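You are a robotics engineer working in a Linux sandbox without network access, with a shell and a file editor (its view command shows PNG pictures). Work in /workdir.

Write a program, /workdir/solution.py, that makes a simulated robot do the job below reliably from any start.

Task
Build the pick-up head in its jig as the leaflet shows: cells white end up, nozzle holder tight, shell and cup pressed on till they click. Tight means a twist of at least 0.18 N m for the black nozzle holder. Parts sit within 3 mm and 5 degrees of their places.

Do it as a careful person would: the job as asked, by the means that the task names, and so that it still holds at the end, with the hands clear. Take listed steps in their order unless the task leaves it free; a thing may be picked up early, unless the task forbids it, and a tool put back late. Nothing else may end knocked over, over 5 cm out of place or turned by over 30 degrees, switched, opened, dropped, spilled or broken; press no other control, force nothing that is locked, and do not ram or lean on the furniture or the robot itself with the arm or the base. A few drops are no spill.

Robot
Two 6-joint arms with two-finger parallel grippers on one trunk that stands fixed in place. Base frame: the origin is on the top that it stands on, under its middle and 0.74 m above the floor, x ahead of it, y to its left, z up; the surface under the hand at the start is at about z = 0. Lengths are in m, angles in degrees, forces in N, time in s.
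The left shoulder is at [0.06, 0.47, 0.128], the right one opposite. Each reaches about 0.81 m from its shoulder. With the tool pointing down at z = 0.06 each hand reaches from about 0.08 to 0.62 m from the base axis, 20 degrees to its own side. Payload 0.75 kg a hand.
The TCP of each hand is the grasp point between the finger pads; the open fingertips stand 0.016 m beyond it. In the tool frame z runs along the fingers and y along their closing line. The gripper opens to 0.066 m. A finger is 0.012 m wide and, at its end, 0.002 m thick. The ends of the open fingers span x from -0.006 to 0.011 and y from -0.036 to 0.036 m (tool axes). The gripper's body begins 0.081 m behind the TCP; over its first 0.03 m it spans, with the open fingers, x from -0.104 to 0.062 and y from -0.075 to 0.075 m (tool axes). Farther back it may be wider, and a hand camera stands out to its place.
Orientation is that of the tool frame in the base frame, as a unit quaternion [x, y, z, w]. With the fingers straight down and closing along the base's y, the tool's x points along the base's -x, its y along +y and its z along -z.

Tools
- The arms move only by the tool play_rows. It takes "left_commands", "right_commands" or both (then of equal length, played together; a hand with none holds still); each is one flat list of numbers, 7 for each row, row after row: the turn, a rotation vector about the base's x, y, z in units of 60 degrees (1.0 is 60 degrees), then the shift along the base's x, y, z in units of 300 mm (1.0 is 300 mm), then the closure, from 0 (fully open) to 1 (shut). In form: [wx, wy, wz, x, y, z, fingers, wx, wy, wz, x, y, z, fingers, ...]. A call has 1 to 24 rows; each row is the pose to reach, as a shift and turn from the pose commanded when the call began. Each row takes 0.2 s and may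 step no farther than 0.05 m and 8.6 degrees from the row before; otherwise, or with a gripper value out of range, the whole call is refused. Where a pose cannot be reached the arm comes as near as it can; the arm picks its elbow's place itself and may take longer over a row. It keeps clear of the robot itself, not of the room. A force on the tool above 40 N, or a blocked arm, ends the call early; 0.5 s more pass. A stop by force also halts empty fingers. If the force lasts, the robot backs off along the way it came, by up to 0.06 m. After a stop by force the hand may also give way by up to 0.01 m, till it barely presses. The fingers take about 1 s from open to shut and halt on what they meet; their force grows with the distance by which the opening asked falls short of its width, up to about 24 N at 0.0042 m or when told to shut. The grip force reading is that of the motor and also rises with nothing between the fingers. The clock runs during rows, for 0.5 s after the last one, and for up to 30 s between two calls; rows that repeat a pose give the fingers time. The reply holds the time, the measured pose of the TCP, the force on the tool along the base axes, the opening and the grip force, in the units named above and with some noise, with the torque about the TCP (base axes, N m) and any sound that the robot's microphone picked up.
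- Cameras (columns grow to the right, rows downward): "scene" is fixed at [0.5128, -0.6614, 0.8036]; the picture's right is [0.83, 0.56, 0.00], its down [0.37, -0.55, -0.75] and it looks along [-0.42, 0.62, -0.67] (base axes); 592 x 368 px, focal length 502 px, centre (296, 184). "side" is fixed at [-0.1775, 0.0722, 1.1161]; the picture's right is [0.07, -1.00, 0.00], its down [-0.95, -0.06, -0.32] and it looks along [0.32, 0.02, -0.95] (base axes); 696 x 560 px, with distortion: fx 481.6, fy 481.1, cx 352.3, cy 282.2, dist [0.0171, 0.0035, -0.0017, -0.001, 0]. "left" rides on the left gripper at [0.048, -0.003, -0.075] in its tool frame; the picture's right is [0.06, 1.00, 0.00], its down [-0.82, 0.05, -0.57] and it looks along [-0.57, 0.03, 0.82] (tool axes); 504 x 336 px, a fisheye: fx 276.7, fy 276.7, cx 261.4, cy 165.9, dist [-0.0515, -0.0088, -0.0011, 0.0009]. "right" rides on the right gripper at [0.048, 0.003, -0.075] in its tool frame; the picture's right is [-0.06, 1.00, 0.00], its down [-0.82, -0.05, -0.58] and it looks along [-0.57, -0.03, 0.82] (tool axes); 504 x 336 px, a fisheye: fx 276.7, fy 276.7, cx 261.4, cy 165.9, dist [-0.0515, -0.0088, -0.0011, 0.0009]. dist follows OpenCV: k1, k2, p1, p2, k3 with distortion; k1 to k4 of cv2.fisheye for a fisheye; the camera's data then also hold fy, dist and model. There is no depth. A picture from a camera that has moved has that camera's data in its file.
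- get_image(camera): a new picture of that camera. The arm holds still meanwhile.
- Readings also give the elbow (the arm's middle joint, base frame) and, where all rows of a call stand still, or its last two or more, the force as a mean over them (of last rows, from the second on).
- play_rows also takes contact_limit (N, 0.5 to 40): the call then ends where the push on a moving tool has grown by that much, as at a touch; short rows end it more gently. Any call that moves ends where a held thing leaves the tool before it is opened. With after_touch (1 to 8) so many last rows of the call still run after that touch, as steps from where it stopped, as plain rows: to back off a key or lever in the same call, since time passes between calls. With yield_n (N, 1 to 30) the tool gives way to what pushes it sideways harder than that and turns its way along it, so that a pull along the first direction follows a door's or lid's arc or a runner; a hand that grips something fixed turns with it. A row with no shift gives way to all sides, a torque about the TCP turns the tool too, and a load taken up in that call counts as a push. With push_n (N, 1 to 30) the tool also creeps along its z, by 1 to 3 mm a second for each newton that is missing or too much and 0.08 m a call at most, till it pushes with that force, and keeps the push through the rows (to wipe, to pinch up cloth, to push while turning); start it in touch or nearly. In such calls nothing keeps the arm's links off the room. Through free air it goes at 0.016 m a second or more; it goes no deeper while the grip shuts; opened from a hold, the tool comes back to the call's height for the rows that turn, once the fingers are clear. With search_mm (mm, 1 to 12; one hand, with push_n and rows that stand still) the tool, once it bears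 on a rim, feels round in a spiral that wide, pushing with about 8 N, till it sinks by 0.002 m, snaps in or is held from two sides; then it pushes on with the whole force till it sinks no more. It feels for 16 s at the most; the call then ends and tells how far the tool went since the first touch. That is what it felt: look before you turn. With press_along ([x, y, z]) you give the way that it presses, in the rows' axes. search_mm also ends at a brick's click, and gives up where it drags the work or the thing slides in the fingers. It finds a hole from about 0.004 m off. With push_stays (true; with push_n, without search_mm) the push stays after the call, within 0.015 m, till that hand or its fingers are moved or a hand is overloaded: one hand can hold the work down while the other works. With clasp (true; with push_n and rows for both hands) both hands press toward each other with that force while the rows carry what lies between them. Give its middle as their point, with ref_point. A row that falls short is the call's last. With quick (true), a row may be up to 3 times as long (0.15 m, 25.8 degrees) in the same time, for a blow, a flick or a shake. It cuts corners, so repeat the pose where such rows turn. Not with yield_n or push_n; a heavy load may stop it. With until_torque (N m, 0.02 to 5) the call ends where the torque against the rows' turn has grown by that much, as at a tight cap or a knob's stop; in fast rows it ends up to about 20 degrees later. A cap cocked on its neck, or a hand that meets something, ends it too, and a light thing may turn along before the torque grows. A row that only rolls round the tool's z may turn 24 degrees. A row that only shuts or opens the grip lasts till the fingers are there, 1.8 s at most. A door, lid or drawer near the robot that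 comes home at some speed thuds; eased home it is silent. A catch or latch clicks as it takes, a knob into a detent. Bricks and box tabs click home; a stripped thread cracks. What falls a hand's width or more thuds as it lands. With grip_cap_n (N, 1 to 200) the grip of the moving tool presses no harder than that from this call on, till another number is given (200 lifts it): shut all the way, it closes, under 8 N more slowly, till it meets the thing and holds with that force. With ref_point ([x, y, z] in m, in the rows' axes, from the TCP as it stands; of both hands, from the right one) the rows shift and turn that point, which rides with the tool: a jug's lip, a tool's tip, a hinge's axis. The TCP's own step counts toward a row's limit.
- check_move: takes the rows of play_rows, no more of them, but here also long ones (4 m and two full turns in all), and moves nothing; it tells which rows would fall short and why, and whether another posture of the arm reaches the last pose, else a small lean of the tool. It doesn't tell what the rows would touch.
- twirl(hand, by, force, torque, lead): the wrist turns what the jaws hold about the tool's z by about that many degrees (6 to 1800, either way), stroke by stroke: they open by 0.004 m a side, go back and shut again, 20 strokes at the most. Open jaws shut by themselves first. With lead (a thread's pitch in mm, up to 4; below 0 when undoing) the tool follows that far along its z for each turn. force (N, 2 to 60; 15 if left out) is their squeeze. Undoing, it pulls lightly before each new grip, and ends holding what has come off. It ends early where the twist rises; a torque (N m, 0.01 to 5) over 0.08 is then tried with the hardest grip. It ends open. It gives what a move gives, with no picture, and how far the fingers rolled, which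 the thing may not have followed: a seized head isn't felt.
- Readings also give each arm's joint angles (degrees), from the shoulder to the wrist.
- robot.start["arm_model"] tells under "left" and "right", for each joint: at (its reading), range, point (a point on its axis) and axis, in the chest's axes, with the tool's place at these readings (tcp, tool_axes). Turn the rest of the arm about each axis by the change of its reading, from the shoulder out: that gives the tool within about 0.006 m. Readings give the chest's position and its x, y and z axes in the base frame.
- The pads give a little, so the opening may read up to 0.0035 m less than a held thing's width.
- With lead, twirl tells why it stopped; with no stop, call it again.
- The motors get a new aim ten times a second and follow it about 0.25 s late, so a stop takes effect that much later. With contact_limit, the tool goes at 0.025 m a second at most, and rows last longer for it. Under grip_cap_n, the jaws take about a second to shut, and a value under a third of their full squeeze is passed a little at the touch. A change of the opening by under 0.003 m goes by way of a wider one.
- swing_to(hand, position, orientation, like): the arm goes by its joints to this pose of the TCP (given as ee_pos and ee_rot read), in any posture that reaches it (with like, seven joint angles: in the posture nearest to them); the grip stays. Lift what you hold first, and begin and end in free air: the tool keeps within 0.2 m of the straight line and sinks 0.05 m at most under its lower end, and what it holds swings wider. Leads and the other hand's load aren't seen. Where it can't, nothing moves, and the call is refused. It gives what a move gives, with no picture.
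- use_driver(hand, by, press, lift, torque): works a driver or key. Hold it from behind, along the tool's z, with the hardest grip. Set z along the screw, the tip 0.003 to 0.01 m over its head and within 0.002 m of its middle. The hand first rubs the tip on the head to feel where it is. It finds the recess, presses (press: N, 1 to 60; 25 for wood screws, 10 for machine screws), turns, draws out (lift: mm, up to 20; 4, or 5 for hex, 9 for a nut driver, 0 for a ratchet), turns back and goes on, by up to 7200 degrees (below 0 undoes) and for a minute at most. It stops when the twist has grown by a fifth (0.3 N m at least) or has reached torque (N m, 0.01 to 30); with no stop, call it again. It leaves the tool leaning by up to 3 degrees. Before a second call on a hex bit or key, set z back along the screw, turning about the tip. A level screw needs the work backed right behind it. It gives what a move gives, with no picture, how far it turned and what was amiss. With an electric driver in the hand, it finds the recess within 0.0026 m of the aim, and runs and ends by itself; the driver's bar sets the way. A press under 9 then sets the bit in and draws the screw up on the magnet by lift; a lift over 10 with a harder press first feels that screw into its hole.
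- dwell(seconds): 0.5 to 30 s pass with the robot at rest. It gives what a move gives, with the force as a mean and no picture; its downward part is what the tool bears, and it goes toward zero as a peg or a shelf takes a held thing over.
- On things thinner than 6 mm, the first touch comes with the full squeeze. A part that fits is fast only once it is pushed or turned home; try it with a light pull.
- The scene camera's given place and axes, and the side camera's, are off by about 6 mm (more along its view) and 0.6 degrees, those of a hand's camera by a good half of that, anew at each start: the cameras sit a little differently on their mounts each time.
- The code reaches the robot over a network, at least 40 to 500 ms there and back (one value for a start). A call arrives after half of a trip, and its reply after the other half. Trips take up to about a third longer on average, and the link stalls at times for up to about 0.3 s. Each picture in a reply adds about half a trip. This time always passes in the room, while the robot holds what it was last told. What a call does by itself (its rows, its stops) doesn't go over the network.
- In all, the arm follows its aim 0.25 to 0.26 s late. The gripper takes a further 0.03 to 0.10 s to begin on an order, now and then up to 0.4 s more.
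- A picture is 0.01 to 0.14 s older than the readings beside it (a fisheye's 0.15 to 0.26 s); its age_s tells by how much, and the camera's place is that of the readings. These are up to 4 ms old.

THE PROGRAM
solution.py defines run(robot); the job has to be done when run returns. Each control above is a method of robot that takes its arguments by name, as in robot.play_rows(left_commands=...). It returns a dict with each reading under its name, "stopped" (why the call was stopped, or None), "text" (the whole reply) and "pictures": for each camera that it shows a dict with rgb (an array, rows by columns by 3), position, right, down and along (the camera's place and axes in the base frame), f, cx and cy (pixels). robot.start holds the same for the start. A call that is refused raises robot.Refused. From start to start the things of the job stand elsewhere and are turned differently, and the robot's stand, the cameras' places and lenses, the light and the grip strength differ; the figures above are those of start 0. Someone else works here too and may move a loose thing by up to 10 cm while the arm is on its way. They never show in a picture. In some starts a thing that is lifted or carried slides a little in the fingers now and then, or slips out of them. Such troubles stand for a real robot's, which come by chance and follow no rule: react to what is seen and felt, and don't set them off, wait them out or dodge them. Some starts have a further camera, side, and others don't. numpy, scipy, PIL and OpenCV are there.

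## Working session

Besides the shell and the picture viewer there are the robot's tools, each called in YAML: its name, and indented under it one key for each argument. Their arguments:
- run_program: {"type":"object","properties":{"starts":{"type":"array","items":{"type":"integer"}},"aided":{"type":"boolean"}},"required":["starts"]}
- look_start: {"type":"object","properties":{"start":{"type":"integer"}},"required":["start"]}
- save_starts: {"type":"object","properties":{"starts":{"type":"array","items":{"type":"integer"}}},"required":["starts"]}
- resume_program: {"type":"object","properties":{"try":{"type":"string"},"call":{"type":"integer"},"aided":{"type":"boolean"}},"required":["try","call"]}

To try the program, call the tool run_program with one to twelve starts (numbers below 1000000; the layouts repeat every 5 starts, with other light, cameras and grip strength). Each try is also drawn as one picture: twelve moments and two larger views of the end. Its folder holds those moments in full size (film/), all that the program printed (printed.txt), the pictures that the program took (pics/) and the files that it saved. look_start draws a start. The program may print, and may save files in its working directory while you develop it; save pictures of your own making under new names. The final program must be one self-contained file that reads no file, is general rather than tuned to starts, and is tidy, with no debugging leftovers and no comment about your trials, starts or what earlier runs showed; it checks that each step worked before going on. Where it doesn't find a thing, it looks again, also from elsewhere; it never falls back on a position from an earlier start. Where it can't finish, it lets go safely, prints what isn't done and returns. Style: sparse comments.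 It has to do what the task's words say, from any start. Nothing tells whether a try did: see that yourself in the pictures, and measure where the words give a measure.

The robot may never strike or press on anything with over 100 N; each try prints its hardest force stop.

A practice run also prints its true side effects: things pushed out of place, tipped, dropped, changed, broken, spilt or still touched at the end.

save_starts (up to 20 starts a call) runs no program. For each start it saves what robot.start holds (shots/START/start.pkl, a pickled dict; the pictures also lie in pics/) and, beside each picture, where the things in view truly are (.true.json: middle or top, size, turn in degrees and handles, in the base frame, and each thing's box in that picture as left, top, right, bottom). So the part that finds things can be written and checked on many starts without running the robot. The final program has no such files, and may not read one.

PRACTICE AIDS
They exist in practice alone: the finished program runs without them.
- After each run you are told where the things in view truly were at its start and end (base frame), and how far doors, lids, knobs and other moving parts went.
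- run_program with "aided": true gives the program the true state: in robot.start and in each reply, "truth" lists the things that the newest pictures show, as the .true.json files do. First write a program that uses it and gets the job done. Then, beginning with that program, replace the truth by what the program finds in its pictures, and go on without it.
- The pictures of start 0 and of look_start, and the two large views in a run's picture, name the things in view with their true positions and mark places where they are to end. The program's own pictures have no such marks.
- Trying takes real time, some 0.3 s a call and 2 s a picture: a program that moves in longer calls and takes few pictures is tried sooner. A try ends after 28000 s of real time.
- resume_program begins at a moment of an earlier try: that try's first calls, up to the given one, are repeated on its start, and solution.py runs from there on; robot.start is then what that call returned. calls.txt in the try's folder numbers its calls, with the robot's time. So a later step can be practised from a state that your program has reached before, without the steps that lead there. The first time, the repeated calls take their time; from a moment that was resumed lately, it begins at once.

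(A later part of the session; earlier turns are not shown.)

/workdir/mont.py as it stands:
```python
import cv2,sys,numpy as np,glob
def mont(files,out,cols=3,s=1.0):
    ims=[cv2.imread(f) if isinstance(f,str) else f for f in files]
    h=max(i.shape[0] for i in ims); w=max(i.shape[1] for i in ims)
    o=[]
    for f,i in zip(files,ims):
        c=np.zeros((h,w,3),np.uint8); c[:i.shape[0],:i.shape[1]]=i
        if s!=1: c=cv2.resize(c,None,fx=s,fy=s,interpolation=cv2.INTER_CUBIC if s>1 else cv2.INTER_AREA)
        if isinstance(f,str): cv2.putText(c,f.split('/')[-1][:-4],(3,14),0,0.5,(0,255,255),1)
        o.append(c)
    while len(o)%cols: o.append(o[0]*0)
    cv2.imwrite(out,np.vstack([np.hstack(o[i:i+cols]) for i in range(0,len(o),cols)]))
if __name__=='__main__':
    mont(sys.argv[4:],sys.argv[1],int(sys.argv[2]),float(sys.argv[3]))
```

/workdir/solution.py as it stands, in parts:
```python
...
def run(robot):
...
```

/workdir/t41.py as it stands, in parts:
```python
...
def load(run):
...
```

run_program:
  starts: [170,171,172,173,174,175,176,177,178,179]
  aided: false

```text
start 170: the program ran to its end; ended at 1024 s after 695 calls; force stops 0; side effects: none; picture: runs/066_start170/film.png
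truly, at the start (base frame, m): purple cell middle [0.015, 0.256, 0.029], turned 103.0 degrees; purple cell middle [0.026, 0.212, 0.029], turned 103.0 degrees; small air pump middle [0.036, 0.168, 0.03], turned 103.0 degrees; yellow filter middle [0.046, 0.124, 0.016], turned 103.0 degrees; green seal ring middle [0.171, -0.023, 0.015], turned 82.0 degrees; white shell middle [0.164, 0.212, 0.035], turned -95.0 degrees; black nozzle holder middle [0.117, -0.131, 0.026], turned 128.0 degrees; red suction cup middle [0.211, -0.146, 0.009], turned 115.0 degrees; leaflet middle [0.439, -0.53, 0.133], turned -90.0 degrees; white sample box right lid wing middle [0.201, -0.499, 0.002], turned to 0.0 degrees (shut 90.0, open 0.0); white sample box right back ear middle [0.212, -0.6, 0.002], turned to 0.0 degrees (shut 90.0, open 0.0); white sample box right side middle [0.212, -0.702, 0.002], turned to -0.0 degrees (shut 90.0, open 0.0); white sample box lid middle [0.1, -0.502, 0.002], turned to -0.0 degrees (shut 90.0, open 0.0); white sample box lid flap middle [0.1, -0.41, 0.002], turned to 0.0 degrees (shut 90.0, open 0.0); white sample box back wall middle [0.1, -0.599, 0.002], turned to -0.0 degrees (shut 90.0, open 0.0); white sample box middle [0.1, -0.702, 0.002], turned 0.0 degrees
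truly, at the end (base frame, m): purple cell middle [0.149, 0.08, 0.039], turned 125.0 degrees; purple cell middle [0.15, 0.099, 0.039], turned 123.0 degrees; small air pump middle [0.131, 0.09, 0.04], turned 179.0 degrees; yellow filter middle [0.14, 0.09, 0.088], turned 135.0 degrees; green seal ring middle [0.14, 0.089, 0.079], turned 83.0 degrees; white shell middle [0.14, 0.09, 0.055], turned -91.0 degrees; black nozzle holder middle [0.14, 0.09, 0.107], turned 117.0 degrees; red suction cup middle [0.14, 0.09, 0.134], turned 132.0 degrees; leaflet middle [0.439, -0.53, 0.133], turned -90.0 degrees; white sample box right lid wing middle [0.201, -0.499, 0.002], turned to 0.0 degrees (shut 90.0, open 0.0); white sample box lid flap middle [0.1, -0.41, 0.002], turned to 0.0 degrees (shut 90.0, open 0.0); white sample box lid middle [0.1, -0.502, 0.002], turned to -0.0 degrees (shut 90.0, open 0.0); white sample box right back ear middle [0.212, -0.6, 0.002], turned to 0.0 degrees (shut 90.0, open 0.0); white sample box back wall middle [0.1, -0.599, 0.002], turned to -0.0 degrees (shut 90.0, open 0.0); parts block middle [0.031, 0.191, 0.007], turned -77.0 degrees; leaflet middle [0.425, -0.046, 0.133], turned -83.0 degrees
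truly, parts that move: white sample box right lid wing turns from 90 (shut) to 0 (open) degrees: 0 at the start, 0 to 0 on the way, 0 at the end; white sample box right back ear turns from 90 (shut) to 0 (open) degrees: 0 at the start, 0 to 0 on the way, 0 at the end; white sample box right side turns from 90 (shut) to 0 (open) degrees: -0 at the start, -0 to -0 on the way, -0 at the end; white sample box lid turns from 90 (shut) to 0 (open) degrees: -0 at the start, -0 to -0 on the way, -0 at the end; white sample box lid flap turns from 90 (shut) to 0 (open) degrees: 0 at the start, 0 to 0 on the way, 0 at the end; white sample box back wall turns from 90 (shut) to 0 (open) degrees: -0 at the start, -0 to -0 on the way, -0 at the end
The shell has clicked on.
The nozzle holder is tight at 0.29 N m.
The cup has clicked on.
The pick-up head is built.

start 171: the program ran to its end; ended at 1016 s after 737 calls; force stops 0; side effects: none; picture: runs/066_start171/film.png
truly, at the start (base frame, m): purple cell middle [0.064, 0.304, 0.029], turned 87.0 degrees; purple cell middle [0.061, 0.259, 0.029], turned 87.0 degrees; small air pump middle [0.058, 0.214, 0.03], turned 87.0 degrees; yellow filter middle [0.056, 0.169, 0.016], turned 87.0 degrees; green seal ring middle [0.131, -0.076, 0.015], turned 74.0 degrees; white shell middle [0.243, 0.225, 0.035], turned -88.0 degrees; black nozzle holder middle [0.039, -0.076, 0.026], turned 95.0 degrees; red suction cup middle [0.109, -0.152, 0.009], turned 117.0 degrees; leaflet middle [0.389, -0.58, 0.133], turned -90.0 degrees; white sample box right lid wing middle [0.151, -0.549, 0.002], turned to 0.0 degrees (shut 90.0, open 0.0); parts block middle [0.06, 0.236, 0.007], turned -93.0 degrees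; white sample box right back ear middle [0.162, -0.65, 0.002], turned to 0.0 degrees (shut 90.0, open 0.0); white sample box lid middle [0.05, -0.552, 0.002], turned to -0.0 degrees (shut 90.0, open 0.0); leaflet middle [0.313, -0.055, 0.133], turned -100.0 degrees; white sample box back wall middle [0.05, -0.649, 0.002], turned to -0.0 degrees (shut 90.0, open 0.0)
truly, at the end (base frame, m): purple cell middle [0.1, 0.03, 0.039], turned 102.0 degrees; purple cell middle [0.1, 0.05, 0.039], turned 89.0 degrees; small air pump middle [0.081, 0.04, 0.04], turned 146.0 degrees; yellow filter middle [0.09, 0.04, 0.088], turned 89.0 degrees; green seal ring middle [0.091, 0.04, 0.079], turned 86.0 degrees; white shell middle [0.09, 0.04, 0.055], turned -90.0 degrees; black nozzle holder middle [0.09, 0.04, 0.107], turned 99.0 degrees; red suction cup middle [0.09, 0.04, 0.134], turned 128.0 degrees; leaflet middle [0.389, -0.58, 0.133], turned -90.0 degrees; white sample box right lid wing middle [0.151, -0.549, 0.002], turned to 0.0 degrees (shut 90.0, open 0.0); parts block middle [0.06, 0.237, 0.007], turned -93.0 degrees; leaflet middle [0.313, -0.055, 0.133], turned -100.0 degrees; white sample box lid middle [0.05, -0.552, 0.002], turned to -0.0 degrees (shut 90.0, open 0.0); white sample box right back ear middle [0.162, -0.65, 0.002], turned to 0.0 degrees (shut 90.0, open 0.0); seal rest middle [0.136, -0.075, 0.008], turned -107.0 degrees
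truly, parts that move: white sample box right lid wing turns from 90 (shut) to 0 (open) degrees: 0 at the start, 0 to 0 on the way, 0 at the end; white sample box right back ear turns from 90 (shut) to 0 (open) degrees: 0 at the start, 0 to 0 on the way, 0 at the end; white sample box lid turns from 90 (shut) to 0 (open) degrees: -0 at the start, -0 to -0 on the way, -0 at the end; white sample box back wall turns from 90 (shut) to 0 (open) degrees: -0 at the start, -0 to -0 on the way, -0 at the end; white sample box right side turns from 90 (shut) to 0 (open) degrees: -0 at the start, -0 to -0 on the way, -0 at the end; white sample box left lid wing turns from 90 (shut) to 0 (open) degrees: 0 at the start, 0 to 0 on the way, 0 at the end
The shell has clicked on.
The nozzle holder is tight at 0.25 N m.
The cup has clicked on.
The pick-up head is built.

start 172: the program ran to its end; ended at 1063 s after 652 calls; force stops 0; side effects: none; picture: runs/066_start172/film.png
truly, at the start (base frame, m): purple cell middle [0.003, 0.338, 0.029], turned 93.0 degrees; purple cell middle [0.005, 0.293, 0.029], turned 93.0 degrees; small air pump middle [0.007, 0.248, 0.03], turned 93.0 degrees; yellow filter middle [0.009, 0.203, 0.016], turned 93.0 degrees; green seal ring middle [0.033, -0.097, 0.015], turned 63.0 degrees; white shell middle [0.104, 0.336, 0.035], turned -98.0 degrees; black nozzle holder middle [0.173, 0.001, 0.026], turned 103.0 degrees; red suction cup middle [0.131, -0.231, 0.009], turned 115.0 degrees; leaflet middle [0.439, -0.53, 0.133], turned -90.0 degrees; white sample box right lid wing middle [0.201, -0.499, 0.002], turned to 0.0 degrees (shut 90.0, open 0.0); white sample box right back ear middle [0.212, -0.6, 0.002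], turned to 0.0 degrees (shut 90.0, open 0.0); white sample box right side middle [0.212, -0.702, 0.002], turned to -0.0 degrees (shut 90.0, open 0.0); white sample box lid middle [0.1, -0.502, 0.002], turned to -0.0 degrees (shut 90.0, open 0.0); white sample box lid flap middle [0.1, -0.41, 0.002], turned to 0.0 degrees (shut 90.0, open 0.0); leaflet middle [0.369, 0.106, 0.133], turned -92.0 degrees; white sample box back wall middle [0.1, -0.599, 0.002], turned to -0.0 degrees (shut 90.0, open 0.0)
truly, at the end (base frame, m): purple cell middle [0.15, 0.08, 0.039], turned 146.0 degrees; purple cell middle [0.15, 0.099, 0.039], turned 122.0 degrees; small air pump middle [0.131, 0.09, 0.04], turned 158.0 degrees; yellow filter middle [0.14, 0.09, 0.088], turned 104.0 degrees; green seal ring middle [0.14, 0.09, 0.079], turned -27.0 degrees; white shell middle [0.14, 0.09, 0.055], turned -90.0 degrees; black nozzle holder middle [0.14, 0.09, 0.107], turned 93.0 degrees; red suction cup middle [0.14, 0.09, 0.134], turned 92.0 degrees; leaflet middle [0.439, -0.53, 0.133], turned -90.0 degrees; white sample box right lid wing middle [0.201, -0.499, 0.002], turned to 0.0 degrees (shut 90.0, open 0.0); white sample box lid flap middle [0.1, -0.41, 0.002], turned to 0.0 degrees (shut 90.0, open 0.0); leaflet middle [0.369, 0.106, 0.133], turned -92.0 degrees; white sample box lid middle [0.1, -0.502, 0.002], turned to -0.0 degrees (shut 90.0, open 0.0); white sample box right back ear middle [0.212, -0.6, 0.002], turned to 0.0 degrees (shut 90.0, open 0.0); parts block middle [0.006, 0.27, 0.007], turned -87.0 degrees; white sample box back wall middle [0.1, -0.599, 0.002], turned to -0.0 degrees (shut 90.0, open 0.0)
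truly, parts that move: white sample box right lid wing turns from 90 (shut) to 0 (open) degrees: 0 at the start, 0 to 0 on the way, 0 at the end; white sample box right back ear turns from 90 (shut) to 0 (open) degrees: 0 at the start, 0 to 0 on the way, 0 at the end; white sample box right side turns from 90 (shut) to 0 (open) degrees: -0 at the start, -0 to -0 on the way, -0 at the end; white sample box lid turns from 90 (shut) to 0 (open) degrees: -0 at the start, -0 to -0 on the way, -0 at the end; white sample box lid flap turns from 90 (shut) to 0 (open) degrees: 0 at the start, 0 to 0 on the way, 0 at the end; white sample box back wall turns from 90 (shut) to 0 (open) degrees: -0 at the start, -0 to -0 on the way, -0 at the end
The shell has clicked on.
The nozzle holder is tight at 0.24 N m.
The cup has clicked on.
The pick-up head is built.

start 173: the program ran to its end; ended at 1154 s after 811 calls; force stops 0; side effects: none; picture: runs/066_start173/film.png
truly, at the start (base frame, m): purple cell middle [0.009, 0.309, 0.029], turned 102.0 degrees; purple cell middle [0.018, 0.265, 0.029], turned 102.0 degrees; small air pump middle [0.027, 0.221, 0.03], turned 102.0 degrees; yellow filter middle [0.036, 0.177, 0.016], turned 102.0 degrees; green seal ring middle [0.027, -0.118, 0.015], turned 68.0 degrees; white shell middle [0.248, 0.142, 0.035], turned -74.0 degrees; black nozzle holder middle [0.144, -0.174, 0.026], turned 117.0 degrees; red suction cup middle [0.189, -0.29, 0.009], turned 115.0 degrees; leaflet middle [0.389, -0.58, 0.133], turned -90.0 degrees; white sample box right lid wing middle [0.151, -0.549, 0.002], turned to 0.0 degrees (shut 90.0, open 0.0); leaflet middle [0.392, 0.15, 0.133], turned -89.0 degrees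; white sample box right back ear middle [0.162, -0.65, 0.002], turned to 0.0 degrees (shut 90.0, open 0.0); white sample box lid middle [0.05, -0.552, 0.002], turned to -0.0 degrees (shut 90.0, open 0.0); white sample box back wall middle [0.05, -0.649, 0.002], turned to -0.0 degrees (shut 90.0, open 0.0)
truly, at the end (base frame, m): purple cell middle [0.099, 0.03, 0.039], turned -80.0 degrees; purple cell middle [0.1, 0.049, 0.039], turned 140.0 degrees; small air pump middle [0.08, 0.04, 0.04], turned 158.0 degrees; yellow filter middle [0.09, 0.04, 0.088], turned 110.0 degrees; green seal ring middle [0.09, 0.041, 0.079], turned 59.0 degrees; white shell middle [0.09, 0.04, 0.055], turned -91.0 degrees; black nozzle holder middle [0.09, 0.04, 0.107], turned 119.0 degrees; red suction cup middle [0.09, 0.04, 0.134], turned 146.0 degrees; leaflet middle [0.389, -0.58, 0.133], turned -90.0 degrees; leaflet middle [0.392, 0.15, 0.133], turned -89.0 degrees; white sample box right lid wing middle [0.151, -0.549, 0.002], turned to 0.0 degrees (shut 90.0, open 0.0); white sample box lid middle [0.05, -0.552, 0.002], turned to -0.0 degrees (shut 90.0, open 0.0); parts block middle [0.023, 0.241, 0.007], turned -79.0 degrees; white sample box right back ear middle [0.162, -0.65, 0.002], turned to 0.0 degrees (shut 90.0, open 0.0)
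truly, parts that move: white sample box right lid wing turns from 90 (shut) to 0 (open) degrees: 0 at the start, 0 to 0 on the way, 0 at the end; white sample box right back ear turns from 90 (shut) to 0 (open) degrees: 0 at the start, 0 to 0 on the way, 0 at the end; white sample box lid turns from 90 (shut) to 0 (open) degrees: -0 at the start, -0 to -0 on the way, -0 at the end; white sample box back wall turns from 90 (shut) to 0 (open) degrees: -0 at the start, -0 to -0 on the way, -0 at the end; white sample box right side turns from 90 (shut) to 0 (open) degrees: -0 at the start, -0 to -0 on the way, -0 at the end; white sample box left lid wing turns from 90 (shut) to 0 (open) degrees: 0 at the start, 0 to 0 on the way, 0 at the end
The shell has clicked on.
The nozzle holder is tight at 0.24 N m.
The cup has clicked on.
The pick-up head is built.

start 174: the program ran to its end; ended at 1333 s after 811 calls; force stops 0; side effects: none; picture: runs/066_start174/film.png
truly, at the start (base frame, m): purple cell middle [0.104, -0.301, 0.029], turned -119.0 degrees; purple cell middle [0.126, -0.261, 0.029], turned -119.0 degrees; small air pump middle [0.148, -0.222, 0.03], turned -119.0 degrees; yellow filter middle [0.17, -0.183, 0.016], turned -119.0 degrees; green seal ring middle [0.055, 0.095, 0.015], turned -58.0 degrees; white shell middle [0.018, -0.308, 0.035], turned 97.0 degrees; black nozzle holder middle [0.098, -0.034, 0.026], turned -129.0 degrees; red suction cup middle [-0.036, 0.131, 0.009], turned -98.0 degrees; white sample box left lid wing middle [0.152, 0.449, 0.002], turned to 0.0 degrees (shut 90.0, open 0.0); white sample box left back ear middle [0.162, 0.55, 0.002], turned to 0.0 degrees (shut 90.0, open 0.0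); white sample box left side middle [0.162, 0.652, 0.002], turned to 0.0 degrees (shut 90.0, open 0.0); parts block middle [0.137, -0.242, 0.007], turned 61.0 degrees; white sample box lid middle [0.05, 0.452, 0.002], turned to -0.0 degrees (shut 90.0, open 0.0); white sample box lid flap middle [0.05, 0.36, 0.002], turned to 0.0 degrees (shut 90.0, open 0.0)
truly, at the end (base frame, m): purple cell middle [0.001, -0.13, 0.039], turned 56.0 degrees; purple cell middle [0.0, -0.149, 0.039], turned -69.0 degrees; small air pump middle [0.02, -0.14, 0.04], turned -67.0 degrees; yellow filter middle [0.01, -0.14, 0.088], turned -72.0 degrees; green seal ring middle [0.011, -0.14, 0.079], turned -43.0 degrees; white shell middle [0.01, -0.14, 0.055], turned 90.0 degrees; black nozzle holder middle [0.01, -0.14, 0.107], turned -97.0 degrees; red suction cup middle [0.01, -0.14, 0.134], turned -56.0 degrees; white sample box left lid wing middle [0.152, 0.449, 0.002], turned to 0.0 degrees (shut 90.0, open 0.0); parts block middle [0.137, -0.242, 0.007], turned 61.0 degrees; white sample box lid flap middle [0.05, 0.36, 0.002], turned to 0.0 degrees (shut 90.0, open 0.0); white sample box lid middle [0.05, 0.452, 0.002], turned to -0.0 degrees (shut 90.0, open 0.0); white sample box right lid wing middle [-0.051, 0.449, 0.002], turned to 0.0 degrees (shut 90.0, open 0.0)
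truly, parts that move: white sample box left lid wing turns from 90 (shut) to 0 (open) degrees: 0 at the start, 0 to 0 on the way, 0 at the end; white sample box left back ear turns from 90 (shut) to 0 (open) degrees: 0 at the start, 0 to 0 on the way, 0 at the end; white sample box left side turns from 90 (shut) to 0 (open) degrees: 0 at the start, 0 to 0 on the way, 0 at the end; white sample box lid turns from 90 (shut) to 0 (open) degrees: -0 at the start, -0 to -0 on the way, -0 at the end; white sample box lid flap turns from 90 (shut) to 0 (open) degrees: 0 at the start, 0 to 0 on the way, 0 at the end; white sample box left front ear turns from 90 (shut) to 0 (open) degrees: -0 at the start, -0 to -0 on the way, -0 at the end; white sample box right lid wing turns from 90 (shut) to 0 (open) degrees: 0 at the start, 0 to 0 on the way, 0 at the end; white sample box back wall turns from 90 (shut) to 0 (open) degrees: -0 at the start, -0 to -0 on the way, -0 at the end
The shell has clicked on.
The nozzle holder is tight at 0.25 N m.
The cup has clicked on.
The pick-up head is built.

start 175: the program ran to its end; ended at 1048 s after 725 calls; force stops 0; side effects: none; picture: runs/066_start175/film.png
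truly, at the start (base frame, m): purple cell middle [0.015, 0.256, 0.029], turned 103.0 degrees; purple cell middle [0.026, 0.212, 0.029], turned 103.0 degrees; small air pump middle [0.036, 0.168, 0.03], turned 103.0 degrees; yellow filter middle [0.046, 0.124, 0.016], turned 103.0 degrees; green seal ring middle [0.171, -0.023, 0.015], turned 82.0 degrees; white shell middle [0.164, 0.212, 0.035], turned -95.0 degrees; black nozzle holder middle [0.117, -0.131, 0.026], turned 128.0 degrees; red suction cup middle [0.211, -0.146, 0.009], turned 115.0 degrees; leaflet middle [0.439, -0.53, 0.133], turned -90.0 degrees; white sample box right lid wing middle [0.201, -0.499, 0.002], turned to 0.0 degrees (shut 90.0, open 0.0); white sample box right back ear middle [0.212, -0.6, 0.002], turned to 0.0 degrees (shut 90.0, open 0.0); white sample box right side middle [0.212, -0.702, 0.002], turned to -0.0 degrees (shut 90.0, open 0.0); white sample box lid middle [0.1, -0.502, 0.002], turned to -0.0 degrees (shut 90.0, open 0.0); white sample box lid flap middle [0.1, -0.41, 0.002], turned to 0.0 degrees (shut 90.0, open 0.0); white sample box back wall middle [0.1, -0.599, 0.002], turned to -0.0 degrees (shut 90.0, open 0.0); white sample box middle [0.1, -0.702, 0.002], turned 0.0 degrees
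truly, at the end (base frame, m): purple cell middle [0.15, 0.08, 0.039], turned 123.0 degrees; purple cell middle [0.15, 0.099, 0.039], turned 122.0 degrees; small air pump middle [0.131, 0.089, 0.04], turned 180.0 degrees; yellow filter middle [0.14, 0.09, 0.088], turned 119.0 degrees; green seal ring middle [0.14, 0.089, 0.079], turned 74.0 degrees; white shell middle [0.14, 0.09, 0.055], turned -90.0 degrees; black nozzle holder middle [0.14, 0.09, 0.107], turned 119.0 degrees; red suction cup middle [0.14, 0.09, 0.134], turned 131.0 degrees; leaflet middle [0.439, -0.53, 0.133], turned -90.0 degrees; white sample box right lid wing middle [0.201, -0.499, 0.002], turned to 0.0 degrees (shut 90.0, open 0.0); white sample box lid flap middle [0.1, -0.41, 0.002], turned to 0.0 degrees (shut 90.0, open 0.0); white sample box lid middle [0.1, -0.502, 0.002], turned to -0.0 degrees (shut 90.0, open 0.0); white sample box right back ear middle [0.212, -0.6, 0.002], turned to 0.0 degrees (shut 90.0, open 0.0); white sample box back wall middle [0.1, -0.599, 0.002], turned to -0.0 degrees (shut 90.0, open 0.0); leaflet middle [0.425, -0.046, 0.133], turned -83.0 degrees; parts block middle [0.031, 0.19, 0.007], turned -77.0 degrees
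truly, parts that move: white sample box right lid wing turns from 90 (shut) to 0 (open) degrees: 0 at the start, 0 to 0 on the way, 0 at the end; white sample box right back ear turns from 90 (shut) to 0 (open) degrees: 0 at the start, 0 to 0 on the way, 0 at the end; white sample box right side turns from 90 (shut) to 0 (open) degrees: -0 at the start, -0 to -0 on the way, -0 at the end; white sample box lid turns from 90 (shut) to 0 (open) degrees: -0 at the start, -0 to -0 on the way, -0 at the end; white sample box lid flap turns from 90 (shut) to 0 (open) degrees: 0 at the start, 0 to 0 on the way, 0 at the end; white sample box back wall turns from 90 (shut) to 0 (open) degrees: -0 at the start, -0 to -0 on the way, -0 at the end; white sample box left lid wing turns from 90 (shut) to 0 (open) degrees: 0 at the start, 0 to 0 on the way, 0 at the end
The shell has clicked on.
The nozzle holder is tight at 0.29 N m.
The cup has clicked on.
The pick-up head is built.

start 176: the program ran to its end; ended at 1086 s after 824 calls; force stops 0; side effects: none; picture: runs/066_start176/film.png
truly, at the start (base frame, m): purple cell middle [0.064, 0.304, 0.029], turned 87.0 degrees; purple cell middle [0.061, 0.259, 0.029], turned 87.0 degrees; small air pump middle [0.058, 0.214, 0.03], turned 87.0 degrees; yellow filter middle [0.056, 0.169, 0.016], turned 87.0 degrees; green seal ring middle [0.131, -0.076, 0.015], turned 74.0 degrees; white shell middle [0.243, 0.225, 0.035], turned -88.0 degrees; black nozzle holder middle [0.039, -0.076, 0.026], turned 95.0 degrees; red suction cup middle [0.109, -0.152, 0.009], turned 117.0 degrees; leaflet middle [0.389, -0.58, 0.133], turned -90.0 degrees; white sample box right lid wing middle [0.151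, -0.549, 0.002], turned to 0.0 degrees (shut 90.0, open 0.0); white sample box right back ear middle [0.162, -0.65, 0.002], turned to 0.0 degrees (shut 90.0, open 0.0); white sample box lid middle [0.05, -0.552, 0.002], turned to -0.0 degrees (shut 90.0, open 0.0); white sample box back wall middle [0.05, -0.649, 0.002], turned to -0.0 degrees (shut 90.0, open 0.0); parts block middle [0.06, 0.236, 0.007], turned -93.0 degrees
truly, at the end (base frame, m): purple cell middle [0.1, 0.03, 0.039], turned 88.0 degrees; purple cell middle [0.1, 0.049, 0.039], turned 90.0 degrees; small air pump middle [0.081, 0.04, 0.04], turned 149.0 degrees; yellow filter middle [0.09, 0.04, 0.088], turned 89.0 degrees; green seal ring middle [0.09, 0.04, 0.079], turned 86.0 degrees; white shell middle [0.09, 0.04, 0.055], turned -89.0 degrees; black nozzle holder middle [0.09, 0.04, 0.107], turned 99.0 degrees; red suction cup middle [0.09, 0.04, 0.134], turned 133.0 degrees; leaflet middle [0.389, -0.58, 0.133], turned -90.0 degrees; white sample box right lid wing middle [0.151, -0.549, 0.002], turned to 0.0 degrees (shut 90.0, open 0.0); parts block middle [0.06, 0.236, 0.007], turned -93.0 degrees; leaflet middle [0.313, -0.055, 0.133], turned -100.0 degrees; white sample box lid middle [0.05, -0.552, 0.002], turned to -0.0 degrees (shut 90.0, open 0.0); white sample box right back ear middle [0.162, -0.65, 0.002], turned to 0.0 degrees (shut 90.0, open 0.0); seal rest middle [0.136, -0.077, 0.008], turned -106.0 degrees
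truly, parts that move: white sample box right lid wing turns from 90 (shut) to 0 (open) degrees: 0 at the start, 0 to 0 on the way, 0 at the end; white sample box right back ear turns from 90 (shut) to 0 (open) degrees: 0 at the start, 0 to 0 on the way, 0 at the end; white sample box lid turns from 90 (shut) to 0 (open) degrees: -0 at the start, -0 to -0 on the way, -0 at the end; white sample box back wall turns from 90 (shut) to 0 (open) degrees: -0 at the start, -0 to -0 on the way, -0 at the end; white sample box right side turns from 90 (shut) to 0 (open) degrees: -0 at the start, -0 to -0 on the way, -0 at the end; white sample box left lid wing turns from 90 (shut) to 0 (open) degrees: 0 at the start, 0 to 0 on the way, 0 at the end
The shell has clicked on.
The nozzle holder is tight at 0.24 N m.
The cup has clicked on.
The pick-up head is built.

start 177: the program ran to its end; ended at 1192 s after 693 calls; force stops 0; side effects: none; picture: runs/066_start177/film.png
truly, at the start (base frame, m): purple cell middle [0.003, 0.338, 0.029], turned 93.0 degrees; purple cell middle [0.005, 0.293, 0.029], turned 93.0 degrees; small air pump middle [0.007, 0.248, 0.03], turned 93.0 degrees; yellow filter middle [0.009, 0.203, 0.016], turned 93.0 degrees; green seal ring middle [0.033, -0.097, 0.015], turned 63.0 degrees; white shell middle [0.104, 0.336, 0.035], turned -98.0 degrees; black nozzle holder middle [0.173, 0.001, 0.026], turned 103.0 degrees; red suction cup middle [0.131, -0.231, 0.009], turned 115.0 degrees; leaflet middle [0.439, -0.53, 0.133], turned -90.0 degrees; white sample box right lid wing middle [0.201, -0.499, 0.002], turned to 0.0 degrees (shut 90.0, open 0.0); white sample box right back ear middle [0.212, -0.6, 0.002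], turned to 0.0 degrees (shut 90.0, open 0.0); white sample box right side middle [0.212, -0.702, 0.002], turned to -0.0 degrees (shut 90.0, open 0.0); white sample box lid middle [0.1, -0.502, 0.002], turned to -0.0 degrees (shut 90.0, open 0.0); white sample box lid flap middle [0.1, -0.41, 0.002], turned to 0.0 degrees (shut 90.0, open 0.0); white sample box back wall middle [0.1, -0.599, 0.002], turned to -0.0 degrees (shut 90.0, open 0.0); leaflet middle [0.369, 0.106, 0.133], turned -92.0 degrees
truly, at the end (base frame, m): purple cell middle [0.15, 0.08, 0.039], turned 148.0 degrees; purple cell middle [0.15, 0.099, 0.039], turned 122.0 degrees; small air pump middle [0.13, 0.089, 0.04], turned 179.0 degrees; yellow filter middle [0.14, 0.089, 0.088], turned 109.0 degrees; green seal ring middle [0.14, 0.089, 0.079], turned -31.0 degrees; white shell middle [0.14, 0.09, 0.055], turned -90.0 degrees; black nozzle holder middle [0.14, 0.09, 0.107], turned 91.0 degrees; red suction cup middle [0.14, 0.09, 0.134], turned 104.0 degrees; leaflet middle [0.439, -0.53, 0.133], turned -90.0 degrees; white sample box right lid wing middle [0.201, -0.499, 0.002], turned to 0.0 degrees (shut 90.0, open 0.0); white sample box lid flap middle [0.1, -0.41, 0.002], turned to 0.0 degrees (shut 90.0, open 0.0); white sample box lid middle [0.1, -0.502, 0.002], turned to -0.0 degrees (shut 90.0, open 0.0); leaflet middle [0.369, 0.106, 0.133], turned -92.0 degrees; white sample box right back ear middle [0.212, -0.6, 0.002], turned to 0.0 degrees (shut 90.0, open 0.0); parts block middle [0.007, 0.27, 0.007], turned -87.0 degrees; white sample box back wall middle [0.1, -0.599, 0.002], turned to -0.0 degrees (shut 90.0, open 0.0)
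truly, parts that move: white sample box right lid wing turns from 90 (shut) to 0 (open) degrees: 0 at the start, 0 to 0 on the way, 0 at the end; white sample box right back ear turns from 90 (shut) to 0 (open) degrees: 0 at the start, 0 to 0 on the way, 0 at the end; white sample box right side turns from 90 (shut) to 0 (open) degrees: -0 at the start, -0 to -0 on the way, -0 at the end; white sample box lid turns from 90 (shut) to 0 (open) degrees: -0 at the start, -0 to -0 on the way, -0 at the end; white sample box lid flap turns from 90 (shut) to 0 (open) degrees: 0 at the start, 0 to 0 on the way, 0 at the end; white sample box back wall turns from 90 (shut) to 0 (open) degrees: -0 at the start, -0 to -0 on the way, -0 at the end
The shell has clicked on.
The nozzle holder is tight at 0.25 N m.
The cup has clicked on.
The pick-up head is built.

start 178: the program ran to its end; ended at 1155 s after 753 calls; force stops 0; side effects: none; picture: runs/066_start178/film.png
truly, at the start (base frame, m): purple cell middle [0.009, 0.309, 0.029], turned 102.0 degrees; purple cell middle [0.018, 0.265, 0.029], turned 102.0 degrees; small air pump middle [0.027, 0.221, 0.03], turned 102.0 degrees; yellow filter middle [0.036, 0.177, 0.016], turned 102.0 degrees; green seal ring middle [0.027, -0.118, 0.015], turned 68.0 degrees; white shell middle [0.248, 0.142, 0.035], turned -74.0 degrees; black nozzle holder middle [0.144, -0.174, 0.026], turned 117.0 degrees; red suction cup middle [0.189, -0.29, 0.009], turned 115.0 degrees; leaflet middle [0.389, -0.58, 0.133], turned -90.0 degrees; leaflet middle [0.392, 0.15, 0.133], turned -89.0 degrees; white sample box right lid wing middle [0.151, -0.549, 0.002], turned to 0.0 degrees (shut 90.0, open 0.0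); white sample box right back ear middle [0.162, -0.65, 0.002], turned to 0.0 degrees (shut 90.0, open 0.0); parts block middle [0.023, 0.243, 0.007], turned -78.0 degrees; white sample box lid middle [0.05, -0.552, 0.002], turned to -0.0 degrees (shut 90.0, open 0.0); white sample box back wall middle [0.05, -0.649, 0.002], turned to -0.0 degrees (shut 90.0, open 0.0)
truly, at the end (base frame, m): purple cell middle [0.1, 0.03, 0.039], turned -80.0 degrees; purple cell middle [0.1, 0.049, 0.039], turned 141.0 degrees; small air pump middle [0.08, 0.04, 0.04], turned 134.0 degrees; yellow filter middle [0.09, 0.04, 0.088], turned 106.0 degrees; green seal ring middle [0.089, 0.039, 0.079], turned 59.0 degrees; white shell middle [0.09, 0.04, 0.055], turned -90.0 degrees; black nozzle holder middle [0.09, 0.04, 0.107], turned 118.0 degrees; red suction cup middle [0.09, 0.04, 0.134], turned 145.0 degrees; leaflet middle [0.389, -0.58, 0.133], turned -90.0 degrees; leaflet middle [0.392, 0.15, 0.133], turned -89.0 degrees; white sample box right lid wing middle [0.151, -0.549, 0.002], turned to 0.0 degrees (shut 90.0, open 0.0); white sample box lid middle [0.05, -0.552, 0.002], turned to -0.0 degrees (shut 90.0, open 0.0); parts block middle [0.023, 0.24, 0.007], turned -78.0 degrees; white sample box right back ear middle [0.162, -0.65, 0.002], turned to 0.0 degrees (shut 90.0, open 0.0); white sample box back wall middle [0.05, -0.649, 0.002], turned to -0.0 degrees (shut 90.0, open 0.0)
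truly, parts that move: white sample box right lid wing turns from 90 (shut) to 0 (open) degrees: 0 at the start, 0 to 0 on the way, 0 at the end; white sample box right back ear turns from 90 (shut) to 0 (open) degrees: 0 at the start, 0 to 0 on the way, 0 at the end; white sample box lid turns from 90 (shut) to 0 (open) degrees: -0 at the start, -0 to -0 on the way, -0 at the end; white sample box back wall turns from 90 (shut) to 0 (open) degrees: -0 at the start, -0 to -0 on the way, -0 at the end; white sample box right side turns from 90 (shut) to 0 (open) degrees: -0 at the start, -0 to -0 on the way, -0 at the end; white sample box left lid wing turns from 90 (shut) to 0 (open) degrees: 0 at the start, 0 to 0 on the way, 0 at the end
The shell has clicked on.
The nozzle holder is tight at 0.25 N m.
The cup has clicked on.
The pick-up head is built.

start 179: the program ran to its end; ended at 1189 s after 876 calls; force stops 0; side effects: none; picture: runs/066_start179/film.png
truly, at the start (base frame, m): purple cell middle [0.104, -0.301, 0.029], turned -119.0 degrees; purple cell middle [0.126, -0.261, 0.029], turned -119.0 degrees; small air pump middle [0.148, -0.222, 0.03], turned -119.0 degrees; yellow filter middle [0.17, -0.183, 0.016], turned -119.0 degrees; green seal ring middle [0.055, 0.095, 0.015], turned -58.0 degrees; white shell middle [0.018, -0.308, 0.035], turned 97.0 degrees; black nozzle holder middle [0.098, -0.034, 0.026], turned -129.0 degrees; red suction cup middle [-0.036, 0.131, 0.009], turned -98.0 degrees; white sample box left lid wing middle [0.152, 0.449, 0.002], turned to 0.0 degrees (shut 90.0, open 0.0); white sample box left back ear middle [0.162, 0.55, 0.002], turned to 0.0 degrees (shut 90.0, open 0.0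); white sample box left side middle [0.162, 0.652, 0.002], turned to 0.0 degrees (shut 90.0, open 0.0); white sample box lid middle [0.05, 0.452, 0.002], turned to -0.0 degrees (shut 90.0, open 0.0); white sample box back wall middle [0.05, 0.549, 0.002], turned to -0.0 degrees (shut 90.0, open 0.0); parts block middle [0.137, -0.242, 0.007], turned 61.0 degrees; white sample box lid flap middle [0.05, 0.36, 0.002], turned to 0.0 degrees (shut 90.0, open 0.0); white sample box left front ear middle [0.162, 0.754, 0.002], turned to -0.0 degrees (shut 90.0, open 0.0)
truly, at the end (base frame, m): purple cell middle [0.0, -0.13, 0.039], turned 55.0 degrees; purple cell middle [0.0, -0.149, 0.039], turned -68.0 degrees; small air pump middle [0.019, -0.14, 0.04], turned -80.0 degrees; yellow filter middle [0.01, -0.14, 0.088], turned -89.0 degrees; green seal ring middle [0.01, -0.14, 0.079], turned -50.0 degrees; white shell middle [0.01, -0.14, 0.055], turned 90.0 degrees; black nozzle holder middle [0.01, -0.14, 0.107], turned -105.0 degrees; red suction cup middle [0.01, -0.14, 0.134], turned -50.0 degrees; white sample box left lid wing middle [0.152, 0.449, 0.002], turned to 0.0 degrees (shut 90.0, open 0.0); parts block middle [0.138, -0.24, 0.007], turned 61.0 degrees; white sample box left back ear middle [0.162, 0.55, 0.002], turned to 0.0 degrees (shut 90.0, open 0.0); white sample box lid flap middle [0.05, 0.36, 0.002], turned to 0.0 degrees (shut 90.0, open 0.0); white sample box lid middle [0.05, 0.452, 0.002], turned to -0.0 degrees (shut 90.0, open 0.0); white sample box back wall middle [0.05, 0.549, 0.002], turned to -0.0 degrees (shut 90.0, open 0.0); white sample box right lid wing middle [-0.051, 0.449, 0.002], turned to 0.0 degrees (shut 90.0, open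 0.0)
truly, parts that move: white sample box left lid wing turns from 90 (shut) to 0 (open) degrees: 0 at the start, 0 to 0 on the way, 0 at the end; white sample box left back ear turns from 90 (shut) to 0 (open) degrees: 0 at the start, 0 to 0 on the way, 0 at the end; white sample box left side turns from 90 (shut) to 0 (open) degrees: 0 at the start, 0 to 0 on the way, 0 at the end; white sample box lid turns from 90 (shut) to 0 (open) degrees: -0 at the start, -0 to -0 on the way, -0 at the end; white sample box back wall turns from 90 (shut) to 0 (open) degrees: -0 at the start, -0 to -0 on the way, -0 at the end; white sample box lid flap turns from 90 (shut) to 0 (open) degrees: 0 at the start, 0 to 0 on the way, 0 at the end; white sample box left front ear turns from 90 (shut) to 0 (open) degrees: -0 at the start, -0 to -0 on the way, -0 at the end; white sample box right lid wing turns from 90 (shut) to 0 (open) degrees: 0 at the start, 0 to 0 on the way, 0 at the end
The shell has clicked on.
The nozzle holder is tight at 0.27 N m.
The cup has clicked on.
The pick-up head is built.
```

```bash
cd /workdir; cmp solution.py runs/066_start170/solution.py && echo same; cp solution.py final_066.py; python3 - <<'E'
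import glob,os,re,subprocess,cv2,numpy as np,json
out=[]
for s in range(170,180):
    d=f'runs/066_start{s}/pics'
    fs=sorted([f for f in glob.glob(d+'/*.png') if not os.path.basename(f).startswith('000')],key=lambda f:int(os.path.basename(f).split('_')[0]))
    jig=np.array({0:(.14,.09),2:(.14,.09),1:(.09,.04),3:(.09,.04),4:(.01,-.14)}[s%5])
    near=[]
    for f in fs[11:]:
        j=json.load(open(f[:-4]+'.json')); p=np.array(j['position'])
        near.append(np.linalg.norm(p[:2]-jig)<0.095 and p[2]<0.21)
    visits=[i for i in range(len(near)-1) if near[i] and not near[i+1]]
    out.append(fs[11+visits[2]])
    print(s,[os.path.basename(fs[11+v]) for v in visits])
subprocess.run(['python3','mont.py','v/a.png','4','0.75']+out)
E
```

```text
same
170 ['078_left.png', '151_left.png', '180_left.png', '252_left.png', '278_left.png', '325_left.png', '334_left.png', '349_left.png', '415_right.png', '617_left.png']
171 ['100_left.png', '178_left.png', '227_left.png', '280_left.png', '325_left.png', '393_right.png', '445_left.png', '517_left.png', '580_left.png', '609_left.png', '672_left.png']
172 ['080_left.png', '158_left.png', '208_left.png', '236_left.png', '280_left.png', '337_right.png', '382_left.png', '391_left.png', '570_left.png']
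173 ['074_left.png', '150_left.png', '180_left.png', '228_left.png', '276_left.png', '336_right.png', '353_right.png', '403_right.png', '476_right.png', '509_right.png', '724_right.png']
174 ['117_right.png', '173_right.png', '203_right.png', '284_right.png', '311_right.png', '374_right.png', '418_right.png', '471_right.png', '719_right.png', '828_left.png']
175 ['080_left.png', '150_left.png', '178_left.png', '251_left.png', '296_left.png', '345_left.png', '397_left.png', '431_right.png', '616_left.png']
176 ['118_left.png', '192_left.png', '224_left.png', '273_left.png', '321_left.png', '374_right.png', '424_left.png', '514_left.png', '546_left.png', '575_left.png', '605_left.png', '635_left.png', '668_left.png', '754_left.png']
177 ['081_left.png', '152_left.png', '199_left.png', '231_left.png', '281_left.png', '342_right.png', '419_left.png', '428_left.png', '610_left.png']
178 ['079_left.png', '135_left.png', '186_left.png', '235_left.png', '285_left.png', '341_right.png', '409_right.png', '449_left.png', '458_left.png', '666_left.png']
179 ['076_right.png', '152_right.png', '199_right.png', '268_right.png', '295_right.png', '360_right.png', '428_right.png', '505_right.png', '653_right.png', '707_right.png', '818_right.png', '893_left.png']
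```

View /workdir/v/a.png

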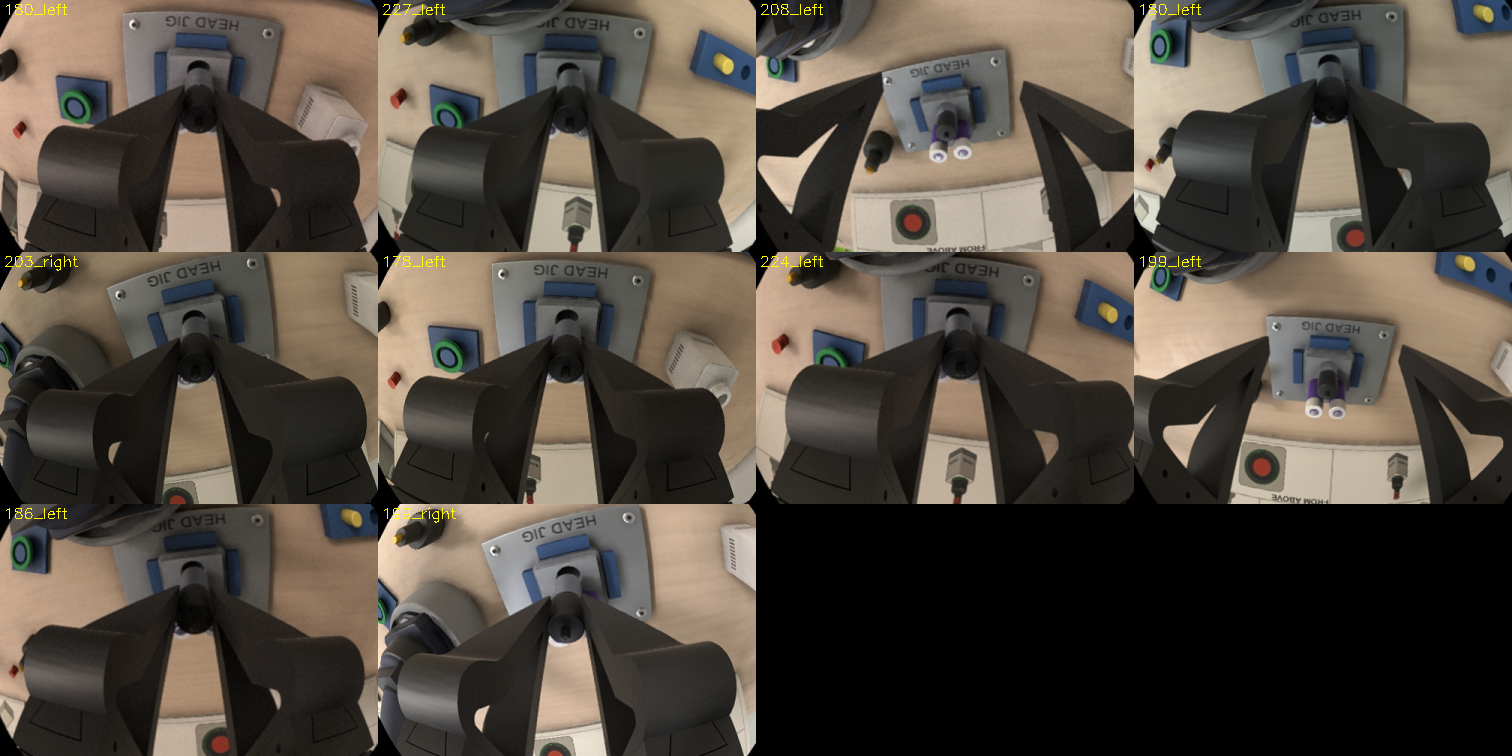

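View /workdir/runs/066_start179/film.png

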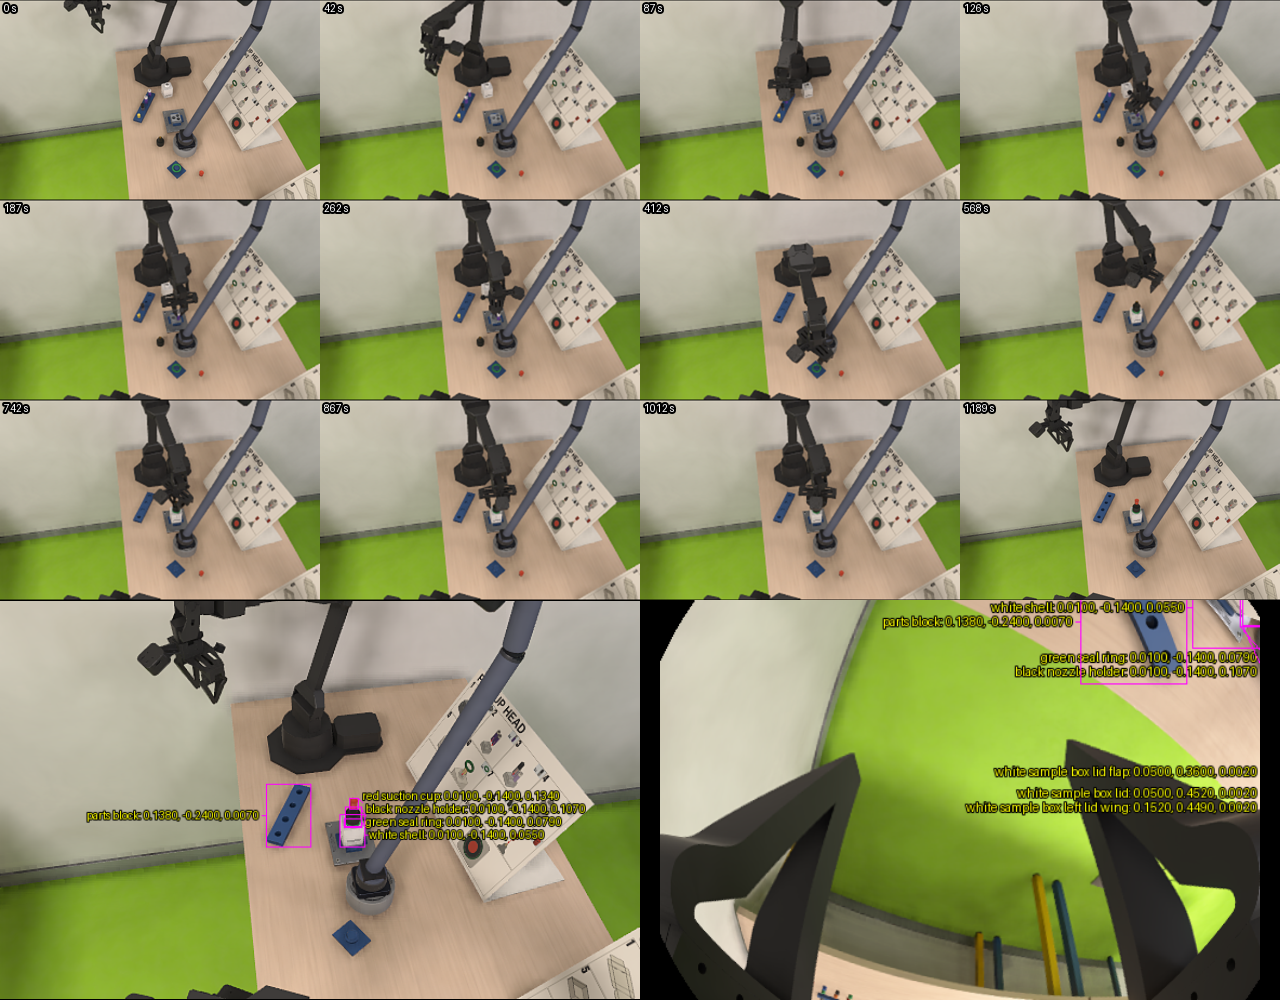

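```bash
cd /workdir; python3 - <<'E'
import glob,os,subprocess
out=[]
for s,n in {170:180,171:227,173:180,174:203,175:178,176:224,178:186,179:199}.items():
    fs=sorted(glob.glob(f'runs/066_start{s}/pics/*.png'),key=lambda f:int(os.path.basename(f).split('_')[0]))
    out.append(next(f for f in fs if int(os.path.basename(f).split('_')[0])>n))
subprocess.run(['python3','mont.py','v/a.png','4','0.75']+out)
E
grep -n "say(\|checkpoint\|truth\|imwrite\|open(\|pickle" solution.py; grep -c "" solution.py; cmp solution.py runs/066_start179/solution.py && echo "solution.py is the tried file"
```

```text
1864
solution.py is the tried file
```

View /workdir/v/a.png

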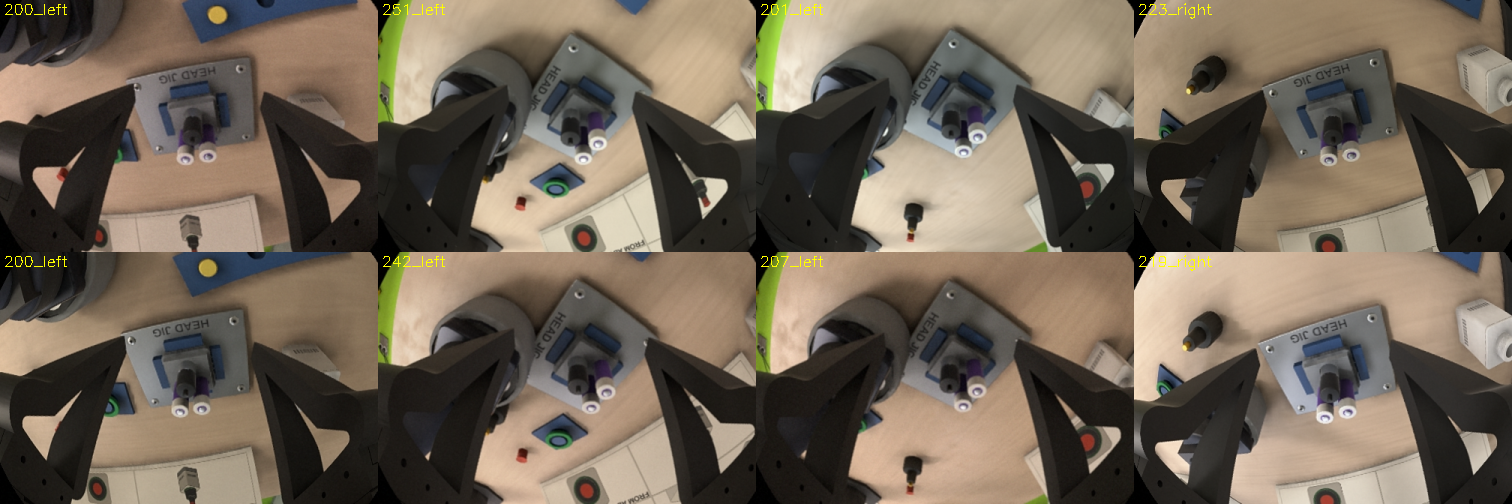

